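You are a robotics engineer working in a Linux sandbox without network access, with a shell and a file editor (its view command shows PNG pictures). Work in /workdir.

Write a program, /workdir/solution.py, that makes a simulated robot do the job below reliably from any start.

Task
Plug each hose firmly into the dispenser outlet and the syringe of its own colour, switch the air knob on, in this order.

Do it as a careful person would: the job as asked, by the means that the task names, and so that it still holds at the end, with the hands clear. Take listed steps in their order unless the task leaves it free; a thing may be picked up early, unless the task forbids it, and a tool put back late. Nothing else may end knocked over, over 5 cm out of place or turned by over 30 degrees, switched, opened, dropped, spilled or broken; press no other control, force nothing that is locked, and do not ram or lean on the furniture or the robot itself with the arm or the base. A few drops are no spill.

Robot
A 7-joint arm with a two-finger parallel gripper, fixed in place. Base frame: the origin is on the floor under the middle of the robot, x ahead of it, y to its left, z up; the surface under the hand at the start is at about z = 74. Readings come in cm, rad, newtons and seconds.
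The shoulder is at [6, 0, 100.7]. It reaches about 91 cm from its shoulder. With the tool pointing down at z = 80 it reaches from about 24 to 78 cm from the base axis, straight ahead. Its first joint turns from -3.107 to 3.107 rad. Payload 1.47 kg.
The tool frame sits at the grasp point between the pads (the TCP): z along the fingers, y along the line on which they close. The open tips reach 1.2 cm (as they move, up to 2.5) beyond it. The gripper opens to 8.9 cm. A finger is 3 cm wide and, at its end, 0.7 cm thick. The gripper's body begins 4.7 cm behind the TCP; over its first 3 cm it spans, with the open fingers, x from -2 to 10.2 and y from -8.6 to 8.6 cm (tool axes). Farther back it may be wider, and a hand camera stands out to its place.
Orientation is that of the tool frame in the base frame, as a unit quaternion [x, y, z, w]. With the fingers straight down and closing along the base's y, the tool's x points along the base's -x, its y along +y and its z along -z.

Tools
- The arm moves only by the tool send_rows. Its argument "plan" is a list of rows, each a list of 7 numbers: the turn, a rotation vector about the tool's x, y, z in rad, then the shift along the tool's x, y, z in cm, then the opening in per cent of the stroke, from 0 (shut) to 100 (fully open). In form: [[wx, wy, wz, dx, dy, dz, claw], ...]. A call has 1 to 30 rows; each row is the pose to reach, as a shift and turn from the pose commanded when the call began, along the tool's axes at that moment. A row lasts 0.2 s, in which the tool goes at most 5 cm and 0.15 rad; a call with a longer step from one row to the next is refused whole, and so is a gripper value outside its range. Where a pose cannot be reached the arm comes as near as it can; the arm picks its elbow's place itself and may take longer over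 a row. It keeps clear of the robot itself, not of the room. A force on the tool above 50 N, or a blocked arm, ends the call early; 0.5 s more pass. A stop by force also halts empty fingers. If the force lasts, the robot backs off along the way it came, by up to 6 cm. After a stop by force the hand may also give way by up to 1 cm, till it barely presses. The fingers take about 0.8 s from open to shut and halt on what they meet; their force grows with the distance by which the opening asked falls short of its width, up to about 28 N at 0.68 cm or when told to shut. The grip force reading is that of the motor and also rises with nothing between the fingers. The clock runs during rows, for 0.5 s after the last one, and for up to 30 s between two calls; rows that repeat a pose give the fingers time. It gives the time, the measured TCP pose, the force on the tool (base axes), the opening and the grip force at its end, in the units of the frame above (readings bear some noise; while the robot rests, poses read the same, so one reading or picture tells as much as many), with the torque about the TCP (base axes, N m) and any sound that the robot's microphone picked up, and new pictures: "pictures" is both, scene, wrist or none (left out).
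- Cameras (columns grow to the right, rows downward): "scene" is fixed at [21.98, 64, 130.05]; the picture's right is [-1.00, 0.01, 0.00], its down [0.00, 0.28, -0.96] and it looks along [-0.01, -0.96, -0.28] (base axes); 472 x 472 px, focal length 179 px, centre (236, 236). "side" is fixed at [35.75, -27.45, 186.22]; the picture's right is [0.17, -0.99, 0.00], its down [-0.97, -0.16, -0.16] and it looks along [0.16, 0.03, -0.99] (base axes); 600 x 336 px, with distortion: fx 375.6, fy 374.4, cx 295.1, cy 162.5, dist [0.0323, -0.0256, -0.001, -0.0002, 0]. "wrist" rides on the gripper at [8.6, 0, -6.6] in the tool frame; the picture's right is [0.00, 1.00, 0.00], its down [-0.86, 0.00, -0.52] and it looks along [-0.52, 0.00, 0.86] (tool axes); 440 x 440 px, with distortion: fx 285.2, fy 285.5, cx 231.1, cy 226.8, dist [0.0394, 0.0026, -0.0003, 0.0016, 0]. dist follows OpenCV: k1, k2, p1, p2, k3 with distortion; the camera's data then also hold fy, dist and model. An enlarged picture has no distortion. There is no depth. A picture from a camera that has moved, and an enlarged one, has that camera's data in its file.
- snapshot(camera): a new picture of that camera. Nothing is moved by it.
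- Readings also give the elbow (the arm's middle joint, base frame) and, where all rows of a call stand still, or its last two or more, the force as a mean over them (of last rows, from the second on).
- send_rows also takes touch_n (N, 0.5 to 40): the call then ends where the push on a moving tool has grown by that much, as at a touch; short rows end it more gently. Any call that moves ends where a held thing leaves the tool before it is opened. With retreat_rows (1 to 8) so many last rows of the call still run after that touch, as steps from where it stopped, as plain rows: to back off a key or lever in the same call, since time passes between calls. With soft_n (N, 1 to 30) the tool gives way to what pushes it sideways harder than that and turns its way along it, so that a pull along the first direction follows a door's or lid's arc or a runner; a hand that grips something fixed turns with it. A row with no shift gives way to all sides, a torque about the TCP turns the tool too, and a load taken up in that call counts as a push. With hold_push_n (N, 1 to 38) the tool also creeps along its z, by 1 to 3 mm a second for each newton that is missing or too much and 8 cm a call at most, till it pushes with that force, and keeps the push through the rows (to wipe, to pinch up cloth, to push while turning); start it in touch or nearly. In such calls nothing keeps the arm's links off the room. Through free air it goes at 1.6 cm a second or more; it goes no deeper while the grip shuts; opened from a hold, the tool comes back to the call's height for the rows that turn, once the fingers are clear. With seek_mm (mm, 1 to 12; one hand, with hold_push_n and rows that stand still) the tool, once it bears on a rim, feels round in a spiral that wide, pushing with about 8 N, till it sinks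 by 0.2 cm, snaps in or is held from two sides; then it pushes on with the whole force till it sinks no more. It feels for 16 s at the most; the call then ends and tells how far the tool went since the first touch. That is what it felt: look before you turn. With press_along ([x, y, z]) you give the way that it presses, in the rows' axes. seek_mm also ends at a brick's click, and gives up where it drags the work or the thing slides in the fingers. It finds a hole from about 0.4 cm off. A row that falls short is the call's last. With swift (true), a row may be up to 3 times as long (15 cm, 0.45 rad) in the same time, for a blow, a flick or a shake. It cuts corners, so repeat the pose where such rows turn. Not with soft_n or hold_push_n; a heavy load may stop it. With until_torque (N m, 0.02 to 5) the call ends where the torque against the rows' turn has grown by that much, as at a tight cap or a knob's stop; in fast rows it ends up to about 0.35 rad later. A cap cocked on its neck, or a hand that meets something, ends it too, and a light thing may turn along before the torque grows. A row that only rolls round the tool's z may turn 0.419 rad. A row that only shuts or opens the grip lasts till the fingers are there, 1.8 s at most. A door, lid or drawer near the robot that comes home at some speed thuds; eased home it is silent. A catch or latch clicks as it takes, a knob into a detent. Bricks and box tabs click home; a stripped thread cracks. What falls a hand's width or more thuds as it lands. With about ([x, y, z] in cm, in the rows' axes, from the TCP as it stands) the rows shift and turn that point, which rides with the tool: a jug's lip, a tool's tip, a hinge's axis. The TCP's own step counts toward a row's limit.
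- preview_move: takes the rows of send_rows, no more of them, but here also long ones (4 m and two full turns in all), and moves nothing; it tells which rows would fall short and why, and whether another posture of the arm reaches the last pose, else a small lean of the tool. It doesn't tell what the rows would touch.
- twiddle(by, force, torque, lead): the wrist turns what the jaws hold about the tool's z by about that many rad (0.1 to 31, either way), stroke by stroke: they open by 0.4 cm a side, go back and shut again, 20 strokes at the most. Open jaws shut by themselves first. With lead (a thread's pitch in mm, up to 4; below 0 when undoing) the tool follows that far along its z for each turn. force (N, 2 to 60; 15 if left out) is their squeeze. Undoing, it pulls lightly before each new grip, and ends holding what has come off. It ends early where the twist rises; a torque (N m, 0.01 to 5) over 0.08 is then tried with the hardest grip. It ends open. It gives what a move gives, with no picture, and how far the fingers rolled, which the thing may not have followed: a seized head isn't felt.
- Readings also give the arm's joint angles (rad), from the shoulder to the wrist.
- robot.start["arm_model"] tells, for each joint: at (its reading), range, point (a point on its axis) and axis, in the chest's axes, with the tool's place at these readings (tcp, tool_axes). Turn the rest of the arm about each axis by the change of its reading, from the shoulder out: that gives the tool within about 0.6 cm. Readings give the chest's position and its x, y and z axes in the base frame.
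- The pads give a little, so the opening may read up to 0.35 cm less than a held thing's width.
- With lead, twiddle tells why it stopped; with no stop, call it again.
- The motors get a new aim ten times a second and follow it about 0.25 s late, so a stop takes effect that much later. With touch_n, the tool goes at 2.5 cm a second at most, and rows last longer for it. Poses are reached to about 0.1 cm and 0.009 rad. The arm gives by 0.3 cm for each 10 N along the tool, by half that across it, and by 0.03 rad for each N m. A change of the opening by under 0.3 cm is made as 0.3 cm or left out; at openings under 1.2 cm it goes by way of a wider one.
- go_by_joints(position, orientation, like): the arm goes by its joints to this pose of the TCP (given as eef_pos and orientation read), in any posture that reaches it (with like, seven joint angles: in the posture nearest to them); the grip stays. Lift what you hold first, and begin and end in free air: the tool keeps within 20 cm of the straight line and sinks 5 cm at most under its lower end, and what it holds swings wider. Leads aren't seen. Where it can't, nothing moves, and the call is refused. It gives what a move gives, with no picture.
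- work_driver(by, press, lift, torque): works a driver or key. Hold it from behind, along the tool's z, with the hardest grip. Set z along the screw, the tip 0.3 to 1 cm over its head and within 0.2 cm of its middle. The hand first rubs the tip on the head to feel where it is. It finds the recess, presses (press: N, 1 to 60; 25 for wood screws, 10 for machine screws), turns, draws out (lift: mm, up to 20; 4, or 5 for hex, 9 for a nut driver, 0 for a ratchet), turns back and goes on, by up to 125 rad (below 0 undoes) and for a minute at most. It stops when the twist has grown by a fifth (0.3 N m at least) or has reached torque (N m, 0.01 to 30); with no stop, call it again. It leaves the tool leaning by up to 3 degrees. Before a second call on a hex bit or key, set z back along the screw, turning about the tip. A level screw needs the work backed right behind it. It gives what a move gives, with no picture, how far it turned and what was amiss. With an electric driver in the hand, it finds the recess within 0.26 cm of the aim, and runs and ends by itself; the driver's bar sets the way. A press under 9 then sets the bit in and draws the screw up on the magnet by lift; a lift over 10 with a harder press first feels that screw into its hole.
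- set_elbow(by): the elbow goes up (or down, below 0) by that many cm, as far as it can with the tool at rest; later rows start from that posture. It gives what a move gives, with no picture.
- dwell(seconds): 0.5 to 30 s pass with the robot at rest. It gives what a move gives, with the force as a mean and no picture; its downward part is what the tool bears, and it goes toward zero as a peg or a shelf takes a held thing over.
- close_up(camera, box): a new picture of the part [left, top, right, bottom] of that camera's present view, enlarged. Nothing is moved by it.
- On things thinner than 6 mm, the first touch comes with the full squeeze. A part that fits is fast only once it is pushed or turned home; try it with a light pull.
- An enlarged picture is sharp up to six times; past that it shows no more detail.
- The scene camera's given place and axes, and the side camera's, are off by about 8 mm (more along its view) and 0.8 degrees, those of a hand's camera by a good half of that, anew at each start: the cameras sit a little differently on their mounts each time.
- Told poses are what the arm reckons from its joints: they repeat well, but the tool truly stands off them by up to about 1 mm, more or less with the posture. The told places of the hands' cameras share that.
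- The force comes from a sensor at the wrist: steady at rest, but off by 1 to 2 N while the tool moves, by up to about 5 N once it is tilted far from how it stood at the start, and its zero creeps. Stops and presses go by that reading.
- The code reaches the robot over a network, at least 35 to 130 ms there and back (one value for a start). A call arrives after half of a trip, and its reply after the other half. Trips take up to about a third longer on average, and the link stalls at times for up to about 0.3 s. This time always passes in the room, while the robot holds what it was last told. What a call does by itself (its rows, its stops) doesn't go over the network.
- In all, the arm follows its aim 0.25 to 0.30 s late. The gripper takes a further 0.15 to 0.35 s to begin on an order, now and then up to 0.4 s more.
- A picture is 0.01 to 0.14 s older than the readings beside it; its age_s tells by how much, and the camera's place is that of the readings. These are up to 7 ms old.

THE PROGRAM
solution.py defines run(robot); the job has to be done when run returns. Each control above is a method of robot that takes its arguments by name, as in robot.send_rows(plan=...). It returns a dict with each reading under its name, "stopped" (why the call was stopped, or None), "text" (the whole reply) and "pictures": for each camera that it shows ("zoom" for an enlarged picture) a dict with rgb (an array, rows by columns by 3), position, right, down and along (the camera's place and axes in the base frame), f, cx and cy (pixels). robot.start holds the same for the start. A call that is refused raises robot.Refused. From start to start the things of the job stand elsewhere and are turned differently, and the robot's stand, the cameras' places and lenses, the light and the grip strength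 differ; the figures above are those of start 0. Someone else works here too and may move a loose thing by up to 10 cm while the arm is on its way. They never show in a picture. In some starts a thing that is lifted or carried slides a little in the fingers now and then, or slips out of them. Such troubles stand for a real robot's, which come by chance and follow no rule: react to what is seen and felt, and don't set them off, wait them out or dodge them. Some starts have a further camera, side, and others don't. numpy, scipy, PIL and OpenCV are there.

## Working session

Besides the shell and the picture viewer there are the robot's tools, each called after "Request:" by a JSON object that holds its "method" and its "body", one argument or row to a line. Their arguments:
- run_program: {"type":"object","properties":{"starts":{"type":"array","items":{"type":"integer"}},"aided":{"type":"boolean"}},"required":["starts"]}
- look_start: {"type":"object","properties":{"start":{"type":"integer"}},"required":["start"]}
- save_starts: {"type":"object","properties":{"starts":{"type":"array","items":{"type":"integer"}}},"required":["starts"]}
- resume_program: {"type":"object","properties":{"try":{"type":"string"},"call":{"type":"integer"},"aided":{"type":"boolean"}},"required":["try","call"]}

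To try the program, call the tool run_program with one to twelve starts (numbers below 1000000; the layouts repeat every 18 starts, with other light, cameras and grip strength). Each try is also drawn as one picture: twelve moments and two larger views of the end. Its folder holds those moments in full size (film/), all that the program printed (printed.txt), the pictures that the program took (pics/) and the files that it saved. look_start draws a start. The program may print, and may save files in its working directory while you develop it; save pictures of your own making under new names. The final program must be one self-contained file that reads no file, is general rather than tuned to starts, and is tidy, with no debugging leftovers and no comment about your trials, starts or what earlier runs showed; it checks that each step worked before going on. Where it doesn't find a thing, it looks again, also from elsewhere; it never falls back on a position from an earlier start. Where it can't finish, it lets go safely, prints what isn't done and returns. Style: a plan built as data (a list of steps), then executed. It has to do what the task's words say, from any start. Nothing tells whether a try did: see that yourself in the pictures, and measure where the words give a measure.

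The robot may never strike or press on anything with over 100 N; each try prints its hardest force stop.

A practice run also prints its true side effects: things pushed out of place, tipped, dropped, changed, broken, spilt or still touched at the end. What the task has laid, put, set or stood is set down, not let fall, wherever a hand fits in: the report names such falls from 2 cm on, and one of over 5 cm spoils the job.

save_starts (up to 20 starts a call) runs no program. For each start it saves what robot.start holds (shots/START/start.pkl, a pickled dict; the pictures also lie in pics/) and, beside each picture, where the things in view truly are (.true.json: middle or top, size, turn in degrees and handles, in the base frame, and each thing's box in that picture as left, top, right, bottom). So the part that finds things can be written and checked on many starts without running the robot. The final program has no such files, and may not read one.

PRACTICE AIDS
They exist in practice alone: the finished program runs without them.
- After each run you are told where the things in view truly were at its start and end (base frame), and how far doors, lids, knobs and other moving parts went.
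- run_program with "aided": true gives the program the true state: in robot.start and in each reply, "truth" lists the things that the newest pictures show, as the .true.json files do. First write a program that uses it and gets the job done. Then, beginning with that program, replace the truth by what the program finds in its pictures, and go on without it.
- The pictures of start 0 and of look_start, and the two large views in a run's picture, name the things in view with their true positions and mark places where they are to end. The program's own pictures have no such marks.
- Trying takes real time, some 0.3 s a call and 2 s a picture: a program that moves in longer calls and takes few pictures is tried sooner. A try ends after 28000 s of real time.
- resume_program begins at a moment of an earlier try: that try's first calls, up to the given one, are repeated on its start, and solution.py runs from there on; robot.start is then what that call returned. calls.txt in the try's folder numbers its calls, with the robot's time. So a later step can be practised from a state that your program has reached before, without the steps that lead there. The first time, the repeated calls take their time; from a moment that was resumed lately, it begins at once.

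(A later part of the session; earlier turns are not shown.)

```bash
cd /workdir && wc -l src/*.py && cat src/d_job.py
```

```text
  316 src/a_base.py
  320 src/b_vision.py
  284 src/c_bench.py
  748 src/d_job.py
 1668 total


# ---------------------------------------------------------------------------- the job

class Job:
    """The steps of the work. Each raises Failed unless it has seen or felt that it worked."""

    # Hand heading, hand pitch and distance of the views that measure the holes.
    OUTLET_VIEWS = [(140, -10, 30), (-140, -10, 30), (-170, -35, 23), (110, -5, 24), (-110, -5, 24),
                    (-165, -15, 26), (165, -15, 26)]
    SYRINGE_VIEWS = [(-170, -25, 20), (-90, 30, 24), (0, 31, 22), (0, 5, 30), (130, 0, 24),
                     (0, 55, 22), (-45, 55, 24), (-130, -15, 22), (30, 50, 24), (-170, -38, 28)]
    PLUG_VIEWS = {'outlet': [(0, 31, 24), (30, 38, 24), (-30, 38, 24)],
                  'syringe': [(-170, -38, 20), (-150, -38, 20), (-178, -30, 24)]}
    CANOPY_VIEWS = [(-80, 55, 36), (0, 5, 36), (40, 45, 38), (-30, 40, 42), (30, 31, 42)]
    # Camera places over the bench (x, y from the end's usual area, height) and hand pitches for finding plugs.
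    SEARCH_VIEWS = [(-15, 0, 42, 31), (-6, -9, 38, 31), (-9, 14, 42, 31), (-22, 0, 36, 50), (-15, 0, 55, 31), (2, -5, 40, 15)]
    # Aims across a socket, tried in turn while the pin lands on the rim.
    AIMS = [(0, 0), (0, 0), (0, 0.25), (0, -0.25), (0.25, 0), (-0.25, 0), (0, 0.45), (0, -0.45)]
    # Doubt in the pose of a held plug, along and about its axes.
    STEADY = np.array([0.3, 0.05, 0.002, 0.002, 0.002, 0.002])
    SLID = np.array([0.4, 0.05, 0.25, 0.1, 0.1, 0.01])
    SEATED = np.array([0.4, 0.08, 0.08, 0.3, 0.04, 0.04])
    # The widest gap under a plug that counts as home.
    FLUSH = 0.12

    def __init__(self, robot):
        self.arm = Arm(robot)
        self.eye = Eye(self.arm)
        self.bench = self.pilot = None
        self.held = None        # the pose of the plug in the fingers, in the tool frame
        self.match = 0.0        # how well that pose fitted the picture when the plug was taken
        self.taken_at = None    # where the hand took it
        self.tried = []         # the grips that the hand has set out for
        self.air_on = False

    # -- finding the station

    def overview(self, bearing):
        arm = self.arm
        spot = arm.chain.shoulder * [1, 1, 0] + 52 * towards(bearing) + TABLE * UP
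        pose = self.eye.aimed(spot, 55, attitude(bearing, 40 * DEG))
        posture = arm.chain.posture(pose)
        if posture is None:
            raise Failed('the arm cannot look over the bench')
        arm.swing(pose, posture)
        return self.eye.look()

    def find_station(self):
        """Look round for the dispenser's knob and the three syringes."""
        arm, views = self.arm, []
        arm.move(arm.pose + max(0.0, TABLE + 44 - arm.pose.p[2]) * UP)
        bearing = arm.chain.bearing(arm.pose.p)
        for turn in (0, 35, -35, 70, -60):
            views.append(self.overview(bearing + turn * DEG))
            self.eye.balance(views[-1])
            knobs = find_knobs(views[-1])
            if knobs:
                bearing = arm.chain.bearing(views[-1].on_level(knobs[0][0], TABLE + 11))
                break
        views = views[-1:]
        for turn in (-12, -30, 6, 24, -45):
            views.append(self.overview(bearing + turn * DEG))
            if len(views) == 2:
                self.eye.balance(views[-1])
            knobs = triangulate([(view, knob) for view in views for knob, _ in find_knobs(view)])
            holes = {colour: [hole for hole in self.holes_in(views, colour) if knobs and hole[2] > knobs[0][2] - 2]
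                     for colour in COLOURS}
            syringes = row_of_three(holes)
            note('station', turn, knobs[:1], syringes)  # DEV
            if syringes:
                self.bench = Bench(knobs[0], syringes, arm.chain.shoulder)
                self.pilot = Pilot(arm, self.bench)
                return
        raise Failed('the dispenser and the syringes were not found')

    @staticmethod
    def holes_in(views, colour):
        return triangulate([(view, pixel) for view in views for pixel in find_holes(view, colour)[:6]])

    def view_from(self, points, heading, pitch, distance, margin=3.0):
        """A picture of points from that side, or None where the arm cannot get there."""
        pose = self.eye.aimed(np.reshape(points, (-1, 3)).mean(0), distance, self.bench.attitude(heading * DEG, pitch * DEG), above=0.15)
        if not self.pilot.admits(pose, self.arm.width, 2.0) or next(self.pilot.exits(pose, self.arm.width), None) is None:
            note('   no view', heading, pitch, distance)  # DEV
            return None
        self.pilot.go(pose)
        return self.eye.look(points, margin)

    def views_of(self, points, places, most=6):
        return list(itertools.islice(filter(None, (self.view_from(points, *place) for place in places)), most))

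    def measure_holes(self):
        """Find the outlets, then fit the six holes and the camera's mount to views from all sides."""
        bench = self.bench
        panel = bench.frame([[bench.front, y, TABLE + 4.5] for y in (-10, 6)])
        views = self.views_of(panel, self.OUTLET_VIEWS)
        outlets = row_of_three({colour: [hole for hole in self.holes_in(views, colour)
                                         if hole[2] < bench.knob[2] and np.linalg.norm(hole - bench.knob) < 20]
                                for colour in COLOURS})
        if outlets is None:
            raise Failed('the outlets were not found')
        bench.sockets += [Socket('outlet', colour, hole) for colour, hole in outlets.items()]
        views += self.views_of([socket.hole for socket in bench.of('syringe')], self.SYRINGE_VIEWS)
        found = {(view, colour): find_holes(view, colour) for view in views for colour in COLOURS}
        holes = np.array([socket.hole for socket in bench.sockets])
        for tolerance in (2.0, 0.15):
            sightings = []
            for view, (index, socket) in itertools.product(views, enumerate(bench.sockets)):
                facing = unit(holes[index] - view.camera.p) @ bench.way_in(socket)
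                near = [pixel for pixel in found[view, socket.colour]
                        if np.linalg.norm(pixel - view.project(holes[index])) < tolerance * view.scale(holes[index])]
                sightings += [(view, index, pixel) for pixel in near[:1] if facing > 0.3]
            counts = np.bincount([index for _, index, _ in sightings], minlength=len(holes))
            if counts.min() < 2:
                raise Failed('not every hole could be measured')
            self.eye.mount, holes, misses = adjust(sightings, holes)
            note('adjust', counts, self.eye.mount[:3], self.eye.mount[3:] / DEG, 'miss', np.round([np.median(misses), misses.max()], 3))  # DEV
        for socket, hole in zip(bench.sockets, holes):
            socket.hole = hole
        bench.settle()
        self.measure_knob()
        note('holes', bench.heading / DEG, bench.knob, '\n', bench.frame.local(holes).T)  # DEV
        pickle.dump((self.eye.mount, self.eye.gain, bench.knob, [(s.kind, s.colour, s.hole) for s in bench.sockets]), open('cal.pkl', 'wb'))  # DEV

    def measure_knob(self):
        """Place the knob's top exactly, from two sides."""
        sightings = []
        for place in ((0, 18, 22), (0, 44, 22), (50, 20, 24), (-50, 20, 24)):
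            view = self.view_from(self.bench.knob, *place, margin=5.0)
            sightings += [(view, knob) for knob, _ in find_knobs(view)[:1]] if view else []
            found = triangulate(sightings)
            if found:
                self.bench.knob = found[0]
                self.bench.settle()
                return
        raise Failed('the knob could not be measured')

    # -- finding and freeing plugs

    def look_down(self, x, y, height, pitch=31):
        """A picture of the table from that place over the bench, or None where the arm cannot get there."""
        for back in (0, 5, 10):
            axes = self.bench.attitude(0, (pitch + back) * DEG)
            pose = Pose(self.bench.frame([x - back, y, TABLE + height]) - axes @ self.eye.seat.p, axes)
            if self.pilot.admits(pose, STROKE, 2.0):
                self.pilot.go(pose)
                self.arm.open_to(STROKE)
                return self.bench.hide(self.eye.look())
        return None

    def locate(self, socket):
        """The loose plug that belongs into socket (None where none lies in sight), and a view of the table there."""
        bench, partner = self.bench, self.bench.partner(socket)
        own, other = [np.mean([bench.frame.local(s.hole)[1] for s in bench.of(kind)]) for kind in (socket.kind, partner.kind)]
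        side, sights = np.sign(own - other), []
        for view in filter(None, (self.look_down(x, own + (8 - y) * side, *rest) for x, y, *rest in self.SEARCH_VIEWS)):
            plugs = find_plugs(view, socket.colour)
            plug = max(plugs, key=lambda plug: side * bench.frame.local(plug.p)[1], default=None)
            if plug and (partner.plugged or len(plugs) > 1 or side * (bench.frame.local(plug.p)[1] - (own + other) / 2) > 0):
                return plug, view
            sights.append((plug, view))
        if not sights:
            raise Failed('the arm cannot look at the table')
        return max(sights, key=lambda sight: (sight[0] is not None, sight[1].mask(socket.colour).sum()))

    def survey(self, socket):
        """Find where the hoses of the other syringes hang."""
        bench = self.bench
        colours = [other.colour for other in bench.of('syringe') if other.plugged and other.colour != socket.colour]
        area = np.array([other.hole for other in bench.sockets]) * [1, 1, 0] + (TABLE + 9) * UP - 9 * bench.frame.R[:, 0]
        views = self.views_of(area, [(*place, 30.0) for place in self.CANOPY_VIEWS], 3) if colours else []
        self.pilot.canopy = Canopy(bench, views, colours)
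        if colours: cv2.imwrite(f'canopy_{int(self.arm.clock):04d}.png', cv2.resize(np.uint8(np.clip(self.pilot.canopy.top[::-1, ::-1] - TABLE, 0, 25) * 10), None, fx=4, fy=4, interpolation=0))  # DEV

    def has_room(self, grip, margin=0.25):
        """Whether the hand can come down to grip, with that margin to the dispenser and the rack."""
        pose = grip.pose()
        return (self.bench.gap(pose(hand_points(grip.opening)), self.bench.boxes()) > margin
                and self.pilot.admits(pose, grip.opening, 0.25)
                and self.pilot.passable([pose, pose + 3 * UP, self.hover(pose)], grip.opening, 0.5))

    def is_free(self, grip, tangle):
        """Whether grip takes nothing else with it, and has not come to nothing twice already."""
        return sum(grip.resembles(other) for other in self.tried) < 2 and tangle.spares(grip)

    def ready(self, socket, plug, margin=0.25):
        """Whether the hand has room to take a plug that lies so, and to lift it towards socket."""
        grip = plug_grip(plug, STYLES[socket.kind])
        pose = grip.pose()
        aloft = socket.hole * [1, 1, 0] + self.pilot.HIGH * UP - 10 * self.bench.frame.R[:, 0]
        return (not self.pilot.canopy.covers(np.linspace(plug.p + 4 * UP, aloft, 40))
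                and not self.pilot.snags([self.hover(pose), pose], grip.opening, depth=10.1) and self.has_room(grip, margin))

    @staticmethod
    def hover(pose):
        return pose + 11 * unit(0.3 * UP - pose.R[:, 2])

    def in_front(self, plug):
        """Whether the plug lies where its hose cannot run behind the syringes."""
        local, columns = self.bench.frame.local(plug.p), np.array(self.bench.columns)
        return local[0] < self.bench.front - 3.5 or local[1] > columns[:, 1, 1].max() + 6

    def unthread(self, rank):
        """Bring the plug for a syringe out in front of the rack."""
        self.free(self.bench.ranked('syringe')[rank], to_take=False)

    def free(self, socket, to_take=True):
        """Shift the plug for socket until it lies in front and ready to be taken, and give its pose."""
        style, crossed = STYLES[socket.kind], 0
        for _ in range(10):
            self.survey(socket)
            plug, view = self.locate(socket)
            if plug: note(self.arm.clock, 'free', socket, self.bench.frame.local(plug.p), round(wrap(heading_of(plug.R[:, 0]) - self.bench.heading) / DEG), self.in_front(plug), not to_take or self.ready(socket, plug), not to_take or self.is_free(plug_grip(plug, style), Tangle(view, plug)))  # DEV
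            try:
                if plug is None:
                    moved = self.draw_out(socket, view)
                elif not self.in_front(plug):
                    moved = self.shift(socket, plug, view) or self.shift_other_end(socket, plug)
                elif not to_take:
                    return plug
                elif socket.kind == 'syringe' and crossed < 3 and self.uncross(socket, view):
                    moved, crossed = True, crossed + 1
                elif self.is_free(plug_grip(plug, style), Tangle(view, plug)) and self.ready(socket, plug):
                    return plug
                else:
                    moved = self.shift(socket, plug, view) or self.shift_other_end(socket, plug)
                if not moved:
                    raise Failed(f'the {socket.colour} hose cannot be reached')
            except Mishap as mishap:
                note('   mishap', mishap)  # DEV
                self.let_go()
        raise Failed(f'the {socket.colour} plug could not be laid free')

    def uncross(self, socket, view):
        """Bring a plug to the front whose hose lies over the one for socket, and would be lifted with it."""
        bench = self.bench
        hose = bench.frame.local(view.on_level(np.argwhere(view.mask(socket.colour))[:, ::-1], TABLE + HOSE / 2))
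        for other in bench.of('syringe'):
            for plug in find_plugs(view, other.colour) if other is not socket and not other.plugged else []:
                local = bench.frame.local(plug.p)
                gaps = np.linalg.norm(hose - local, axis=1)
                if gaps.min() > 14 or hose[gaps.argmin(), 0] > local[0] + 1:
                    continue
                close = bench.hide(self.eye.look(plug([-7, 0, 0]), margin=9.0))
                crossings = find_crossings(close, socket.colour, other.colour)
                note('   crossings', other.colour, local, [bench.frame.local(c) for c in crossings])  # DEV
                if crossings and self.shift(other, plug, view, behind=hose[gaps < gaps.min() + 10, 0].min() - 5):
                    return True
        return False

    def grips_on_hose(self, socket, view, end):
        partner = self.bench.partner(socket)
        return hose_grips([(point, heading) for point, heading in find_hose(view, socket.colour)
                           if not (partner.plugged and np.linalg.norm(point - partner.hole) < 13)], end)

    def shift(self, socket, plug, view, behind=np.inf):
        """Draw plug onto open table, if possible no farther in than behind. False where there is no way to."""
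< truncated lines 265-450 >
... for the plug')

    @staticmethod
    def between_pads(held):
        """The nearest pose of a plug that two flat pads allow."""
        return Pose(held.p * [1, 0, 1], aligning(held.R[:, 0], unit(held.R[:, 0] * [1, 0, 1])) @ held.R)

    def view_of_hand(self):
        """A picture of the held plug, with the fingers blanked out."""
        view = self.eye.look((self.arm.pose * self.held)(np.vstack([PLUG_BODY, PLUG_PIN])), margin=0.9)
        width = self.arm.width
        finger = corners((-1.6, width / 2 - 0.1, -3), (1.6, 2.5, reach_of_fingers(width)))
        for side in (1, -1):
            view.hidden |= view.outline(self.eye.hand_in(view)(finger * [1, side, 1]))
        view.hidden |= view.image.max(2) < 25
        return view

    def fit_held(self, view, colour, guess, spread):
        hand = self.eye.hand_in(view)
        pose, match = fit_plug(view, colour, hand * guess, spread)
        change = (hand * self.held).inverse() * pose  # DEV
        note('   inspect', change.p, spin_of(change.R) / DEG, round(match, 3), self.arm.width, 'tip', change([TIP, 0, 0]) - [TIP, 0, 0])  # DEV
        pickle.dump((view.image.astype(np.float16), view.focal, view.centre, view.camera.p, view.camera.R, (hand * self.held).p, (hand * self.held).R, pose.p, pose.R, colour, self.arm.width, hand.p, hand.R), open(f'hand_{int(self.arm.clock):04d}.pkl', 'wb'))  # DEV
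        return self.between_pads(hand.inverse() * pose), match

    def inspect(self, colour):
        """How the plug sits in the fingers now: as it was taken, or as it is seen to have slid."""
        if self.arm.width < 1.3:
            raise Mishap('the plug has slipped out')
        view = self.view_of_hand()
        held, match = self.fit_held(view, colour, self.held, self.STEADY)
        if np.linalg.norm(held.p - self.held.p) < 0.07 and match > self.match - 0.02:
            return self.held
        rolls = (0.0,) if self.arm.width > 1.64 else (0.5, 0.25, -0.25)
        fits = [self.fit_held(view, colour, held.varied(np.array([0, 0, 0, roll, pitch, 0])), self.SLID)
                for roll in rolls for pitch in (0, -0.2, 0.2)]
        held, match = max(fits, key=lambda fit: fit[1])
        if match < 0.93 or abs(self.held.local(held.p)[2]) > 0.45 or np.linalg.norm(held([TIP, 0, 0]) - self.held([TIP, 0, 0])) > 0.6:
            raise Mishap('the plug has slid too far in the fingers')
        return held

    # -- plugging in

    def lined_up(self, socket, held, gap, aim=(0, 0)):
        """The hand's pose that has the pin in line with socket, that far before it."""
        style, way = STYLES[socket.kind], self.bench.way_in(socket)
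        axes = self.bench.attitude(style.heading, style.pitch)
        axes = aligning(axes @ held.R[:, 0], way) @ axes
        target = socket.hole - gap * way + self.bench.seated(socket).R @ [0, *aim]
        return Pose(target - axes @ held([TIP, 0, 0]), axes)

    def bear(self, way, force, tip, axes, zero):
        """One step towards pushing tip with that force along way, with none across it and the hand at axes."""
        arm = self.arm
        lacking, lever = -force * way - (arm.force - zero), arm.pose.R @ tip
        give = -arm.chain.compliance(arm.joints) @ np.r_[lacking, np.cross(lever / 100, lacking)]
        righting = 0.6 * spin_of(axes @ arm.pose.R.T)
        arm.nudge(100 * give[:3] - np.cross(righting, lever), give[3:] + righting)
        note('     ', force, self.bench.frame.R.T @ (arm.force - zero), self.bench.frame.R.T @ (arm.pose(tip) - self.dbg), arm.width)  # DEV
        return arm.pose(tip)

    def push(self, way, tip, forces, travel, entering):
        """Feel forward, then push harder step by step.

        Gives 'home' once the plug has snapped in and holds a light pull, 'rim' where the pin finds no
        hole and 'stiff' where the fingers slip or the forces run out. It ends with no load on the hand.
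        """
        arm, outcome = self.arm, 'stiff'
        arm.nudge()
        zero, axes, aimed = arm.force, arm.pose.R, arm.pose(tip)
        arm.sounds = ''
        for _ in range(7):
            if (zero - arm.force) @ way > 1.8:
                break
            arm.nudge(0.17 * way)
        else:
            return 'rim'
        touch = arm.pose(tip)
        note('      touch', self.bench.frame.R.T @ (arm.force - zero), self.bench.frame.R.T @ (touch - self.dbg))  # DEV
        for force in forces:
            point = self.bear(way, force, tip, axes, zero)
            depth, astray = (point - touch) @ way, np.linalg.norm(np.cross(point - aimed, way))
            if force == 10:
                aimed = point
            if 'snap' in arm.sounds:
                outcome = 'home'
            elif entering and (force == 14 and depth < 0.08 or astray > (0.45 if force <= 10 else 0.36)):
                outcome = 'rim'
            if outcome != 'stiff' or depth > travel or astray > 0.7:
                break
        for force in (force - 3, 4, 0, -4, 0) if outcome == 'home' else (4, 0):
            self.bear(way, force, tip, axes, zero)
        return 'stiff' if 'pop' in arm.sounds else outcome

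    def insert(self, socket):
        """Push the held plug into socket and let go of it."""
        arm, way = self.arm, self.bench.way_in(socket)
        self.dbg = socket.hole  # DEV
        self.carry(self.lined_up(socket, self.held, 2.5))
        for aim in self.AIMS:
            held = self.inspect(socket.colour)
            pose = self.lined_up(socket, held, 0.3, aim)
            if not self.pilot.admits(pose + 0.8 * way, arm.width, 0.0):
                raise Mishap('the hand has no room at the socket')
            arm.move(pose - 0.8 * way, pose, pace=0.8, turn=0.05)
            arm.nudge(pose.p - arm.pose.p)
            tip = held([TIP, 0, 0])
            outcome = self.push(way, tip, (5, 10, 14, 18, 22, 25, 28, 31, 33), 0.65, entering=True)
            note(arm.clock, 'insert', socket, aim, outcome)  # DEV
            if outcome != 'rim':
                break
            arm.move(arm.pose - 2.5 * way, pace=0.5)
        else:
            raise Mishap('the pin does not find the hole')
        self.held = self.taken_at = None
        socket.state = 'home' if outcome == 'home' else 'started'
        arm.open_to(3.2)

    def push_from_behind(self, socket):
        """Take the ferrule of a plug that is part way in, and push on the plug's shoulder."""
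        arm, style, way = self.arm, STYLES[socket.kind], self.bench.way_in(socket)
        axes = self.bench.attitude(style.heading, style.shoulder_pitch)
        corner = axes @ [PAD, 0, reach_of_fingers(0.8)]
        past = unit(axes[:, 2] - (axes[:, 2] @ way) * way)
        pose = Pose(socket.hole - (BODY + 0.65) * way + style.overhang * past - corner, axes)
        beside = pose + 1.8 * way
        if np.linalg.norm(beside.p - arm.pose.p) > 3:
            self.pilot.go(self.hover(beside))
            arm.open_to(3.2)
            arm.move(beside - 4 * axes[:, 2])
        arm.move(beside, pose, pace=0.8, turn=0.06)
        arm.nudge(pose.p - arm.pose.p)
        arm.open_to(0)
        note('   ferrule', arm.width)  # DEV
        self.dbg = socket.hole  # DEV
        outcome = 'rim'
        if arm.width > 0.5:
            outcome = self.push(way, arm.pose.local(socket.hole), (8, 15, 22, 27, 31, 35, 38, 41, 44), 1.0, entering=False)
        note(arm.clock, 'behind', socket, outcome)  # DEV
        arm.open_to(3.2)
        if outcome == 'home':
            socket.state = 'home'

    def withdraw(self):
        """Back the open fingers away from a plug."""
        arm = self.arm
        arm.slide(arm.pose - 4 * arm.pose.R[:, 2], arm.pose + 10 * unit(0.4 * UP - arm.pose.R[:, 2]), pace=1.5)

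    def examine(self, socket):
        """Look at socket, and correct its state where the pictures show the plug home, standing off or absent."""
        seated, gaps = self.bench.seated(socket), []
        for place in self.PLUG_VIEWS[socket.kind]:
            view = self.view_from(seated.p, *place)
            if view is None:
                continue
            view.hidden |= view.outline(seated(corners((1.0, -2.0, -2.0), (4.0, 2.0, 2.0)))) | (view.image.max(2) < 25)
            fits = [fit_plug(view, socket.colour, seated.varied(np.array([-0.1, 0, 0, roll, 0, 0])), self.SEATED) for roll in (0, 0.5)]
            pose, match = max(fits, key=lambda fit: fit[1])
            note('   gap', socket, seated.local(pose.p), round(match, 2))  # DEV
            pickle.dump((view.image.astype(np.float16), view.focal, view.centre, view.camera.p, view.camera.R, seated.p, seated.R, pose.p, pose.R, socket.colour, 0), open(f'gap_{int(self.arm.clock):04d}.pkl', 'wb'))  # DEV
            if match > 0.7:
                gaps.append(-seated.local(pose.p)[0])
                if gaps[-1] < self.FLUSH:
                    break
        if gaps:
            socket.state = 'home' if min(gaps) < self.FLUSH else 'started'
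        elif self.bare(socket):
            socket.state = 'empty'

    def bare(self, socket):
        """Whether the hole of socket is to be seen."""
        for place in (self.OUTLET_VIEWS if socket.kind == 'outlet' else self.SYRINGE_VIEWS)[:3]:
            view = self.view_from(socket.hole, *place)
            for pixel in find_holes(view, socket.colour) if view else []:
                if np.linalg.norm(pixel - view.project(socket.hole)) < 0.3 * view.scale(socket.hole):
                    return True
        return False

    def plug_in(self, kind, rank):
        """Bring a plug of its colour home in a socket."""
        socket, reason = self.bench.ranked(kind)[rank], 'it stays short of home'
        for _ in range(8):
            if socket.state == 'home':
                return
            try:
                if socket.state == 'empty':
                    self.pick(socket)
                    self.insert(socket)
                if socket.state == 'started':
                    self.push_from_behind(socket)
                self.withdraw()
                if socket.state == 'started':
                    self.examine(socket)
            except Mishap as mishap:
                note(self.arm.clock, 'MISHAP', mishap)  # DEV
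                reason = str(mishap)
                self.put_back()
        if socket.state != 'home':
            raise Failed(f'no plug is in the {socket}: {reason}')

    def check_plugs(self):
        """Look at all six plugs and put right those that are not home."""
        for _ in range(3):
            for socket in self.bench.sockets:
                self.examine(socket)
            if all(socket.state == 'home' for socket in self.bench.sockets):
                return
            for kind, rank in itertools.product(STYLES, range(len(COLOURS))):
                self.plug_in(kind, rank)

    # -- the air

    def turn_left(self):
        """The clockwise turn that the white bar on the knob still lacks to point at ON."""
        knob = self.bench.knob
        for place in ((0, 31, 22), (30, 31, 26), (-30, 25, 26)):
            view = self.view_from(knob, *place)
            if view is None:
                continue
            top = view.outline([knob + 1.4 * towards(angle) for angle in np.arange(0, 6.3, 0.2)])
            light = view.image.min(2)
            bright = top & (light > (np.percentile(light[top], 99) + np.median(light[top])) / 2)
            bar = view.on_level(max(blobs(bright, 1), key=len, default=np.zeros((3, 2))), knob[2])
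            _, extents, axes = np.linalg.svd(bar - bar.mean(0), full_matrices=False)
            if extents[0] > 2.5 * extents[1] and np.linalg.norm(bar.mean(0) - knob) > 0.3:
                heading = heading_of(axes[0] * np.sign(axes[0] @ (bar.mean(0) - knob)))
                return wrap(heading - self.bench.heading - self.bench.ON)
        raise Failed('the bar on the knob is not to be seen')

    def switch_on(self):
        """Turn the knob clockwise until its bar points at ON."""
        arm, bench = self.arm, self.bench
        loose = [str(socket) for socket in bench.sockets if socket.state != 'home']
        if loose:
            raise Failed('the air stays off, for no plug is home in the ' + ', '.join(loose))
        left = self.turn_left()
        for _ in range(4):
            pose = Pose(bench.knob + (reach_of_fingers(3.0) - 1.0) * UP, bench.attitude(left / 2, 0))
            self.pilot.go(pose + 5 * UP)
            arm.open_to(5.0)
            arm.move(pose, pace=0.5, touch_n=4)
            arm.open_to(0)
            note('   knob width', arm.width, arm.force, left / DEG)  # DEV
            arm.slide(Pose(arm.pose.p, spin(-(left + 3 * DEG) * UP) @ arm.pose.R), turn=0.06, until_torque=1.0)
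            note('   turned', arm.reply['ft_torque'], arm.force, arm.stopped)  # DEV
            arm.open_to(5.0)
            arm.move(arm.pose + 5 * UP, pace=1.5)
            left = self.turn_left()
            note('   left', left / DEG)  # DEV
            if left < 4 * DEG:
                self.air_on = True
                return
        raise Failed('the knob does not reach ON')

    def stand_clear(self):
        self.pilot.go(self.pilot.hub() + 8 * UP)


# ---------------------------------------------------------------------------- the plan

@dataclass(frozen=True)
class Step:
    aim: str
    action: object
    arguments: tuple = ()
    vital: bool = False     # nothing after it can be done without it


def make_plan():
    ranks = list(enumerate(('first', 'second', 'third')))
    return [Step('find the dispenser and the syringes', Job.find_station, vital=True),
            Step('measure the holes and the knob', Job.measure_holes, vital=True),
            *[Step(f'bring the plug for the {name} syringe to the front', Job.unthread, (rank,)) for rank, name in ranks],
            *[Step(f'plug the {name} {kind}', Job.plug_in, (kind, rank)) for kind in STYLES for rank, name in ranks],
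            Step('check all plugs', Job.check_plugs),
            Step('switch the air on', Job.switch_on),
            Step('take the hand clear', Job.stand_clear)]


def perform(job, step):
    """Do one step, again after a mishap. Gives None, or why it could not be done."""
    for _ in range(3):
        try:
            return step.action(job, *step.arguments)
        except Failed as failure:
            note(job.arm.clock, 'FAILED', step.aim, failure)  # DEV
            reason = failure
        with suppress(Failed):
            job.put_back()
        if not isinstance(reason, Mishap):
            break
    return reason


def run(robot):
    job, plan, undone = Job(robot), make_plan(), []
    for index, step in enumerate(plan):
        reason = perform(job, step)
        if reason is not None:
            undone.append(f'{step.aim} ({reason})')
            if step.vital:
                undone += [later.aim for later in plan[index + 1:]]
                break
    if not job.air_on:
        print('Not done:', *undone, sep='\n  ')
```

```bash
cd /workdir && cat src/c_bench.py; cat build.py; cat lg.sh
```

```text
# ---------------------------------------------------------------------------- the bench

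@dataclass(frozen=True)
class Style:
    """How the hand stands for one kind of socket. Headings count from the way into the outlets."""
    heading: float          # of the hand at the socket
    pick_pitches: tuple     # of the hand as it takes the plug, the best first
    pitch: float            # of the hand at the socket, after the best pick
    lead: float             # how far the fingers' front corner is ahead of the plug's middle
    shoulder_pitch: float   # of the hand as it pushes a plug from behind
    overhang: float         # how far the fingers' front corner then reaches past the plug's axis
    rest_heading: float     # the handiest way for the plug to lie


STYLES = {'outlet': Style(0.0, (12 * DEG,), 12 * DEG, 0.9, 3 * DEG, 0.75, 80 * DEG),
          'syringe': Style(-170 * DEG, (52 * DEG, 43 * DEG, 34 * DEG), -38 * DEG, 1.3, -38 * DEG, 0.1, -80 * DEG)}


@dataclass(eq=False)
class Socket:
    kind: str
    colour: str
    hole: np.ndarray
    state: str = 'empty'    # then 'started' with a plug part way in, then 'home'

    @property
    def plugged(self):
        return self.state != 'empty'

    def __str__(self):
        return f'{self.colour} {self.kind}'


class Bench:
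    """The dispenser, the syringes and what else the arm must keep clear of.

    Its frame stands under the knob: x leads into the outlets, y to the left, z is the height.
    """

    DISPENSER = [((-4.6, -11.6, 0), (5.5, 7.6, TABLE + 8.6)), ((-1.6, -13.8, 0), (1.6, 9.8, TABLE + 0.7)),
                 ((-1.6, -1.6, 0), (1.6, 1.6, TABLE + 11.3))]
    ON = -45 * DEG
    SILL_AND_WALL = [((-200, -200, 98.5), (-21, -45.5, 104)), ((-200, -200, 0), (200, -65, 300))]

    def __init__(self, knob, syringes, shoulder):
        self.knob, self.shoulder = knob, shoulder
        self.sockets = [Socket('syringe', colour, hole) for colour, hole in syringes.items()]
        self.settle()

    def settle(self):
        """Work out the frame and the obstacles from where the holes now are."""
        rows = [np.array([socket.hole for socket in self.of(kind)]) for kind in STYLES if self.of(kind)]
        along = np.linalg.svd(np.vstack([row - row.mean(0) for row in rows])[:, :2])[2][0]
        inward = np.array([-along[1], along[0], 0])
        self.heading = heading_of(inward * np.sign(inward @ (self.knob - self.shoulder)))
        self.frame = Pose(self.knob * [1, 1, 0], spin(self.heading * UP))
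        caps = self.frame.local([socket.hole for socket in self.of('syringe')])
        low, high = caps.min(0) * [1, 1, 0], caps.max(0) * [1, 1, 0]
        self.rack = [(low + [-3.6, -2.8, 0], high + [3.2, 3.5, TABLE + 0.45]),
                     (low + [-1.0, -5.0, 0], high + [1.6, 5.6, TABLE + 0.7]),
                     (low + [1.5, -2.8, 0], high + [2.7, 3.5, TABLE + 9.6])]
        self.columns = [(cap * [1, 1, 0] - [1.4, 1.7, 0], cap + [1.4, 1.7, 0]) for cap in caps]
        self.front = min(low[0], self.DISPENSER[0][0][0])

    def of(self, kind):
        return [socket for socket in self.sockets if socket.kind == kind]

    def ranked(self, kind):
        """The sockets of that kind, from the one nearest to the other kind outwards."""
        middle = np.mean([socket.hole for socket in self.sockets], axis=0)
        return sorted(self.of(kind), key=lambda socket: np.linalg.norm(socket.hole - middle))

    def partner(self, socket):
        return next(other for other in self.sockets if other.colour == socket.colour and other is not socket)

    def way_in(self, socket):
        return -UP if socket.kind == 'syringe' else self.frame.R[:, 0]

    def attitude(self, heading, pitch):
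        return attitude(self.heading + heading, pitch)

    def seated(self, socket):
        """The pose of a plug that is home in socket."""
        way = self.way_in(socket)
        return Pose(socket.hole - BODY / 2 * way, np.column_stack([way, self.frame.R[:, 1], np.cross(way, self.frame.R[:, 1])]))

    def plug_boxes(self):
        ends = [self.frame.local([socket.hole, socket.hole - 4.5 * self.way_in(socket)])
                for socket in self.sockets if socket.plugged]
        return [(end.min(0) - CORNER, end.max(0) + CORNER) for end in ends]

    def boxes(self):
        return self.DISPENSER + self.rack + self.columns + self.plug_boxes()

    def gap(self, points, boxes):
        """The least distance from points to boxes, below zero inside one."""
        boxes = np.array(boxes, float)
        local = self.frame.local(points)[:, None]
        beyond = np.maximum(boxes[:, 0] - local, local - boxes[:, 1])
        return (np.linalg.norm(np.maximum(beyond, 0), axis=2) + np.minimum(beyond.max(2), 0)).min()

    def hide(self, view):
        """Blank out the coloured parts of the dispenser and the syringes in view, with their plugs."""
        shapes = [self.frame(corners(np.add(low, [-0.5, -0.5, TABLE + 2.2]), np.add(high, 0.5))) for low, high in self.columns]
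        shapes += [self.frame(corners(low - 0.3, high + 0.3)) for low, high in self.plug_boxes()]
        shapes += [socket.hole + corners((-0.2, -2.1, -2.1), (0.2, 2.1, 2.1)) @ self.frame.R.T for socket in self.of('outlet')]
        for shape in shapes:
            view.hidden |= view.outline(shape)
        return view


class Canopy:
    """How high the hoses of those colours hang over each spot in front of the station, as views show it."""

    CELL = 0.6

    def __init__(self, bench, views=(), colours=()):
        self.frame = Pose(bench.frame([bench.front - 24, -46, TABLE + 3]), bench.frame.R)
        self.top = np.zeros((40, 100))
        cells = self.frame(np.moveaxis(np.indices((40, 100, 40)), 0, -1) * self.CELL)
        for colour in colours:
            labels, _ = ndimage.label(carve(views, colour, cells.reshape(-1, 3)).reshape(40, 100, 40), np.ones((3, 3, 3)))
            hung = (labels > 0) & (np.bincount(labels.ravel())[labels] >= 15)
            self.top = np.maximum(self.top, (hung * cells[..., 2]).max(2))
        self.top = ndimage.grey_dilation(self.top, footprint=disc(2))

    def covers(self, points):
        cells = self.frame.local(points)[:, :2] / self.CELL
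        return (ndimage.map_coordinates(self.top, cells.T, order=0) > points[:, 2] - 0.5).any()


@dataclass(frozen=True)
class Grip:
    """A grip on something that lies on the table. The fingers' lowest edge comes down over spot."""
    spot: np.ndarray
    heading: float
    pitch: float
    thickness: float = 2 * CORNER
    opening: float = 2.7
    height: float = 0.1

    def pose(self):
        axes = attitude(self.heading, self.pitch)
        lowest = axes @ [-PAD * np.sign(self.pitch), 0, reach_of_fingers(self.thickness)]
        return Pose(np.r_[self.spot[:2], TABLE + self.height] - lowest, axes)

    def resembles(self, other):
        return (np.linalg.norm(self.spot - other.spot) < 1.0 and abs(wrap(self.heading - other.heading)) < 10 * DEG
                and abs(self.pitch - other.pitch) < 3 * DEG and self.height == other.height)

    def footprint(self):
        """Points on the table that the fingers come down on or sweep over as they shut."""
        tip = reach_of_fingers(self.opening)
        edge = self.pose()([[x, 0, z] for x in np.linspace(-PAD, PAD, 13) for z in np.linspace(tip - 2, tip, 9)])
        along = (edge[edge[:, 2] < TABLE + self.height + 0.7] - self.spot) @ towards(self.heading)
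        across = np.arange(self.thickness / 2 + 0.2, self.opening / 2 + 0.85, 0.12)
        points = [[x, y, 0] for x in np.arange(along.min(), along.max(), 0.15) for y in (*across, *-across)]
        return Pose(np.r_[self.spot[:2], TABLE + HOSE / 2], spin(self.heading * UP))(points)


class Tangle:
    """What lies in the fingers' way round a plug, as one view shows it."""

    def __init__(self, view, plug):
        self.view = view
        self.all = view.clutter & ~view.outline(plug(PLUG_BODY * 1.15))
        self.plugs = np.any([view.thick(view.mask(colour)) for colour in COLOURS], axis=0) & self.all

    def share(self, mask, points):
        return self.view.sample(mask, points, outside=1).mean()

    def spares(self, grip):
        return self.share(self.plugs if grip.height > HOSE else self.all, grip.footprint()) < 0.012


def plug_grip(plug, style, pitch):
    """A grip with which a plug goes into a socket of that style."""
    heading = heading_of(plug.R[:, 0])
    return Grip(plug.p + (style.lead - 2 * PAD * np.cos(pitch)) * towards(heading), heading, pitch)


def spare_grips(plug):
    """Grips on a plug that serve to shift it, the handiest first."""
    heading, grips = heading_of(plug.R[:, 0]), []
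    for flip, pitch, ahead, skew in itertools.product((0, np.pi), np.array([0, -15, 12, 25, 40, 52, 56]) * DEG,
                                                      (0.0, 0.7, -0.7, 1.25), np.array([0, 15, -15]) * DEG):
        grip = Grip(plug.p + ahead * towards(heading), heading + flip + skew, pitch)
        cost = abs(pitch) + abs(ahead) + flip / 4 + 6 * abs(skew)
        grips.append((cost, grip))
        if abs(pitch) < 30 * DEG and not skew:
            grips.append((3 + cost + 3 * abs(pitch), replace(grip, height=HOSE + 0.06)))
    return [grip for _, grip in sorted(grips, key=lambda pair: pair[0])]


def hose_grips(hose, end):
    """Grips on the stretches of a hose, those near the point end and upright first."""
    grips = [Grip(point, along + flip, pitch, HOSE, 1.8) for point, along in hose for flip in (0, np.pi)
             for pitch in np.array([0, -15, 12, 25, 40]) * DEG if np.linalg.norm(point - end) > 3]
    return sorted(grips, key=lambda grip: np.linalg.norm(grip.spot - end) + 4 * abs(grip.pitch))


class Pilot:
    """Takes the hand about the bench without touching anything."""

    HIGH = TABLE + 25

    def __init__(self, arm, bench):
        self.arm, self.bench, self.chain = arm, bench, arm.chain
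        self.canopy = Canopy(bench)

    def clearance(self, pose, width, joints=None, held=None):
        """The room round the hand, the plug that it holds and, given the joints, the forearm."""
        hand = pose(hand_points(round(width, 1)))
        points = hand if held is None else np.vstack([hand, (pose * held)(np.vstack([PLUG_BODY, PLUG_PIN]))])
        bulk = hand[hand_points(round(width, 1))[:, 2] < -4.5]
        room = min(self.bench.gap(points, self.bench.boxes()), self.bench.gap(hand, self.bench.SILL_AND_WALL) - 1.5,
                   bulk[:, 2].min() - TABLE - 1.4)
        if joints is not None:
            elbow, wrist = self.chain.forward(joints)[1][[3, 5]]
            links = np.vstack([np.linspace(elbow, wrist, 8), np.linspace(wrist, pose([0, 0, -25]), 3)])
            room = min(room, self.bench.gap(links, self.bench.SILL_AND_WALL) - 7, self.chain.off_post(joints))
        return room

    def passable(self, route, width, margin, held=None):
        """Whether the arm can follow the straight lines through route, with that much room or as much as at its ends."""
        joints = self.chain.posture(route[0])
        ends = [(pose.p, self.clearance(pose, width, held=held)) for pose in (route[0], route[-1])]
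        for start, end in zip(route, route[1:]):
            for pose in self.chain.line(start, end, 2.0, 0.15):
                joints = None if joints is None else self.chain.solve(pose, joints, centring=2)
                needed = min(margin, *[room - 0.15 + 0.1 * np.linalg.norm(pose.p - point) for point, room in ends])
                if joints is None or self.clearance(pose, width, joints, held) < needed:
                    return False
        return True

    def snags(self, route, width, depth=30.0):
        """Whether the hand, back to that depth, comes under or against a hanging hose on the way through route."""
        hand = hand_points(width)[hand_points(width)[:, 2] > -depth]
        poses = itertools.chain(route[:1], *[self.chain.line(*leg, 1.5, 0.15) for leg in zip(route, route[1:])])
        return self.canopy.top.any() and any(self.canopy.covers(pose(hand)) for pose in poses)

    def admits(self, pose, width, margin):
        if self.clearance(pose, width) < margin or abs(self.chain.heading(pose) - self.chain.bearing(pose.p)) > 172 * DEG:
            return False
        joints = self.chain.posture(pose)
        return joints is not None and self.clearance(pose, width, joints) >= margin

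    def hub(self):
        return Pose(self.bench.frame([-19, -10, self.HIGH + 5]), self.bench.attitude(0, 10 * DEG))

    def exits(self, pose, width):
        """Poses in the open, straight above pose or towards the hub, from which the arm may swing."""
        raised = pose + max(0.0, self.HIGH - pose.p[2]) * UP
        inward = (self.hub().p - raised.p) * [1, 1, 0]
        for share, sink in ((0, 0), (0.3, 0), (0.6, 0), (0.3, 6), (1, 0), (0.6, 9), (1, 9)):
            candidate = raised + share * inward - sink * UP * (pose.p[2] < self.HIGH - sink)
            if self.admits(candidate, width, 2.0) and self.passable([pose, candidate], width, 1.5):
                yield candidate

    def swings_clear(self, start, end, width):
        path = [(self.chain.forward(joints)[0], joints) for joints in np.linspace(start, end, 14)]
        floor = min(path[0][0].p[2], path[-1][0].p[2], self.HIGH) - 4
        return all(pose.p[2] > floor and self.clearance(pose, width, joints) > 1.5 for pose, joints in path)

    def go(self, goal):
        """Take the empty hand to goal, over the top of everything."""
        arm, width = self.arm, self.arm.width
        if np.linalg.norm(goal.p - arm.pose.p) < 0.3 and np.linalg.norm(spin_of(goal.R @ arm.pose.R.T)) < 0.02:
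            return
        entry = next(self.exits(goal, width), None)
        if entry is None:
            raise Mishap('there is no free way to that place')
        leave = next(self.exits(arm.pose, width), arm.pose + 6 * UP)
        if np.linalg.norm(leave.p - arm.pose.p) > 1.5:
            arm.move(leave, pace=4.0)
        posture = self.chain.posture(entry)
        if not self.swings_clear(arm.joints, posture, width):
            note('   via hub')  # DEV
            arm.swing(self.hub(), self.chain.posture(self.hub()))
        arm.swing(entry, posture)
        if np.linalg.norm(goal.p - entry.p) > 0.1:
            arm.move(goal, pace=4.0)
import sys,re
s=''.join(open(f'src/{n}.py').read() for n in ('a_base','b_vision','c_bench','d_job'))
if len(sys.argv)>1 and sys.argv[1]=='final':
    s=''.join(l for l in s.splitlines(True) if not l.rstrip().endswith('# DEV'))
    s=s.replace('except Mishap as mishap:','except Mishap:')
elif len(sys.argv)>1: s+=open(sys.argv[1]).read()
compile(s,'solution.py','exec'); open('solution.py','w').write(s)
#!/bin/bash
# compact log
for d in "$@"; do echo "== $d"; grep -v '^      ' $d/log.txt | grep -v 'blob\|relook\|down \[\|^   width\|carry\|station\|heard: snap\|^ \[\|^  *\[\|True True\|via hub' | sed 's/the commanded pose.*//' | awk '!/inspect/ || ($0 !~ /0\.9[6-9]/)' | grep -v 'no view\|^adjust\|changed by as much\|knob width\|turned \|ferrule 0.[67]' | awk '!/gap/ || ($NF<0.9)' | cut -c1-140; done
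```

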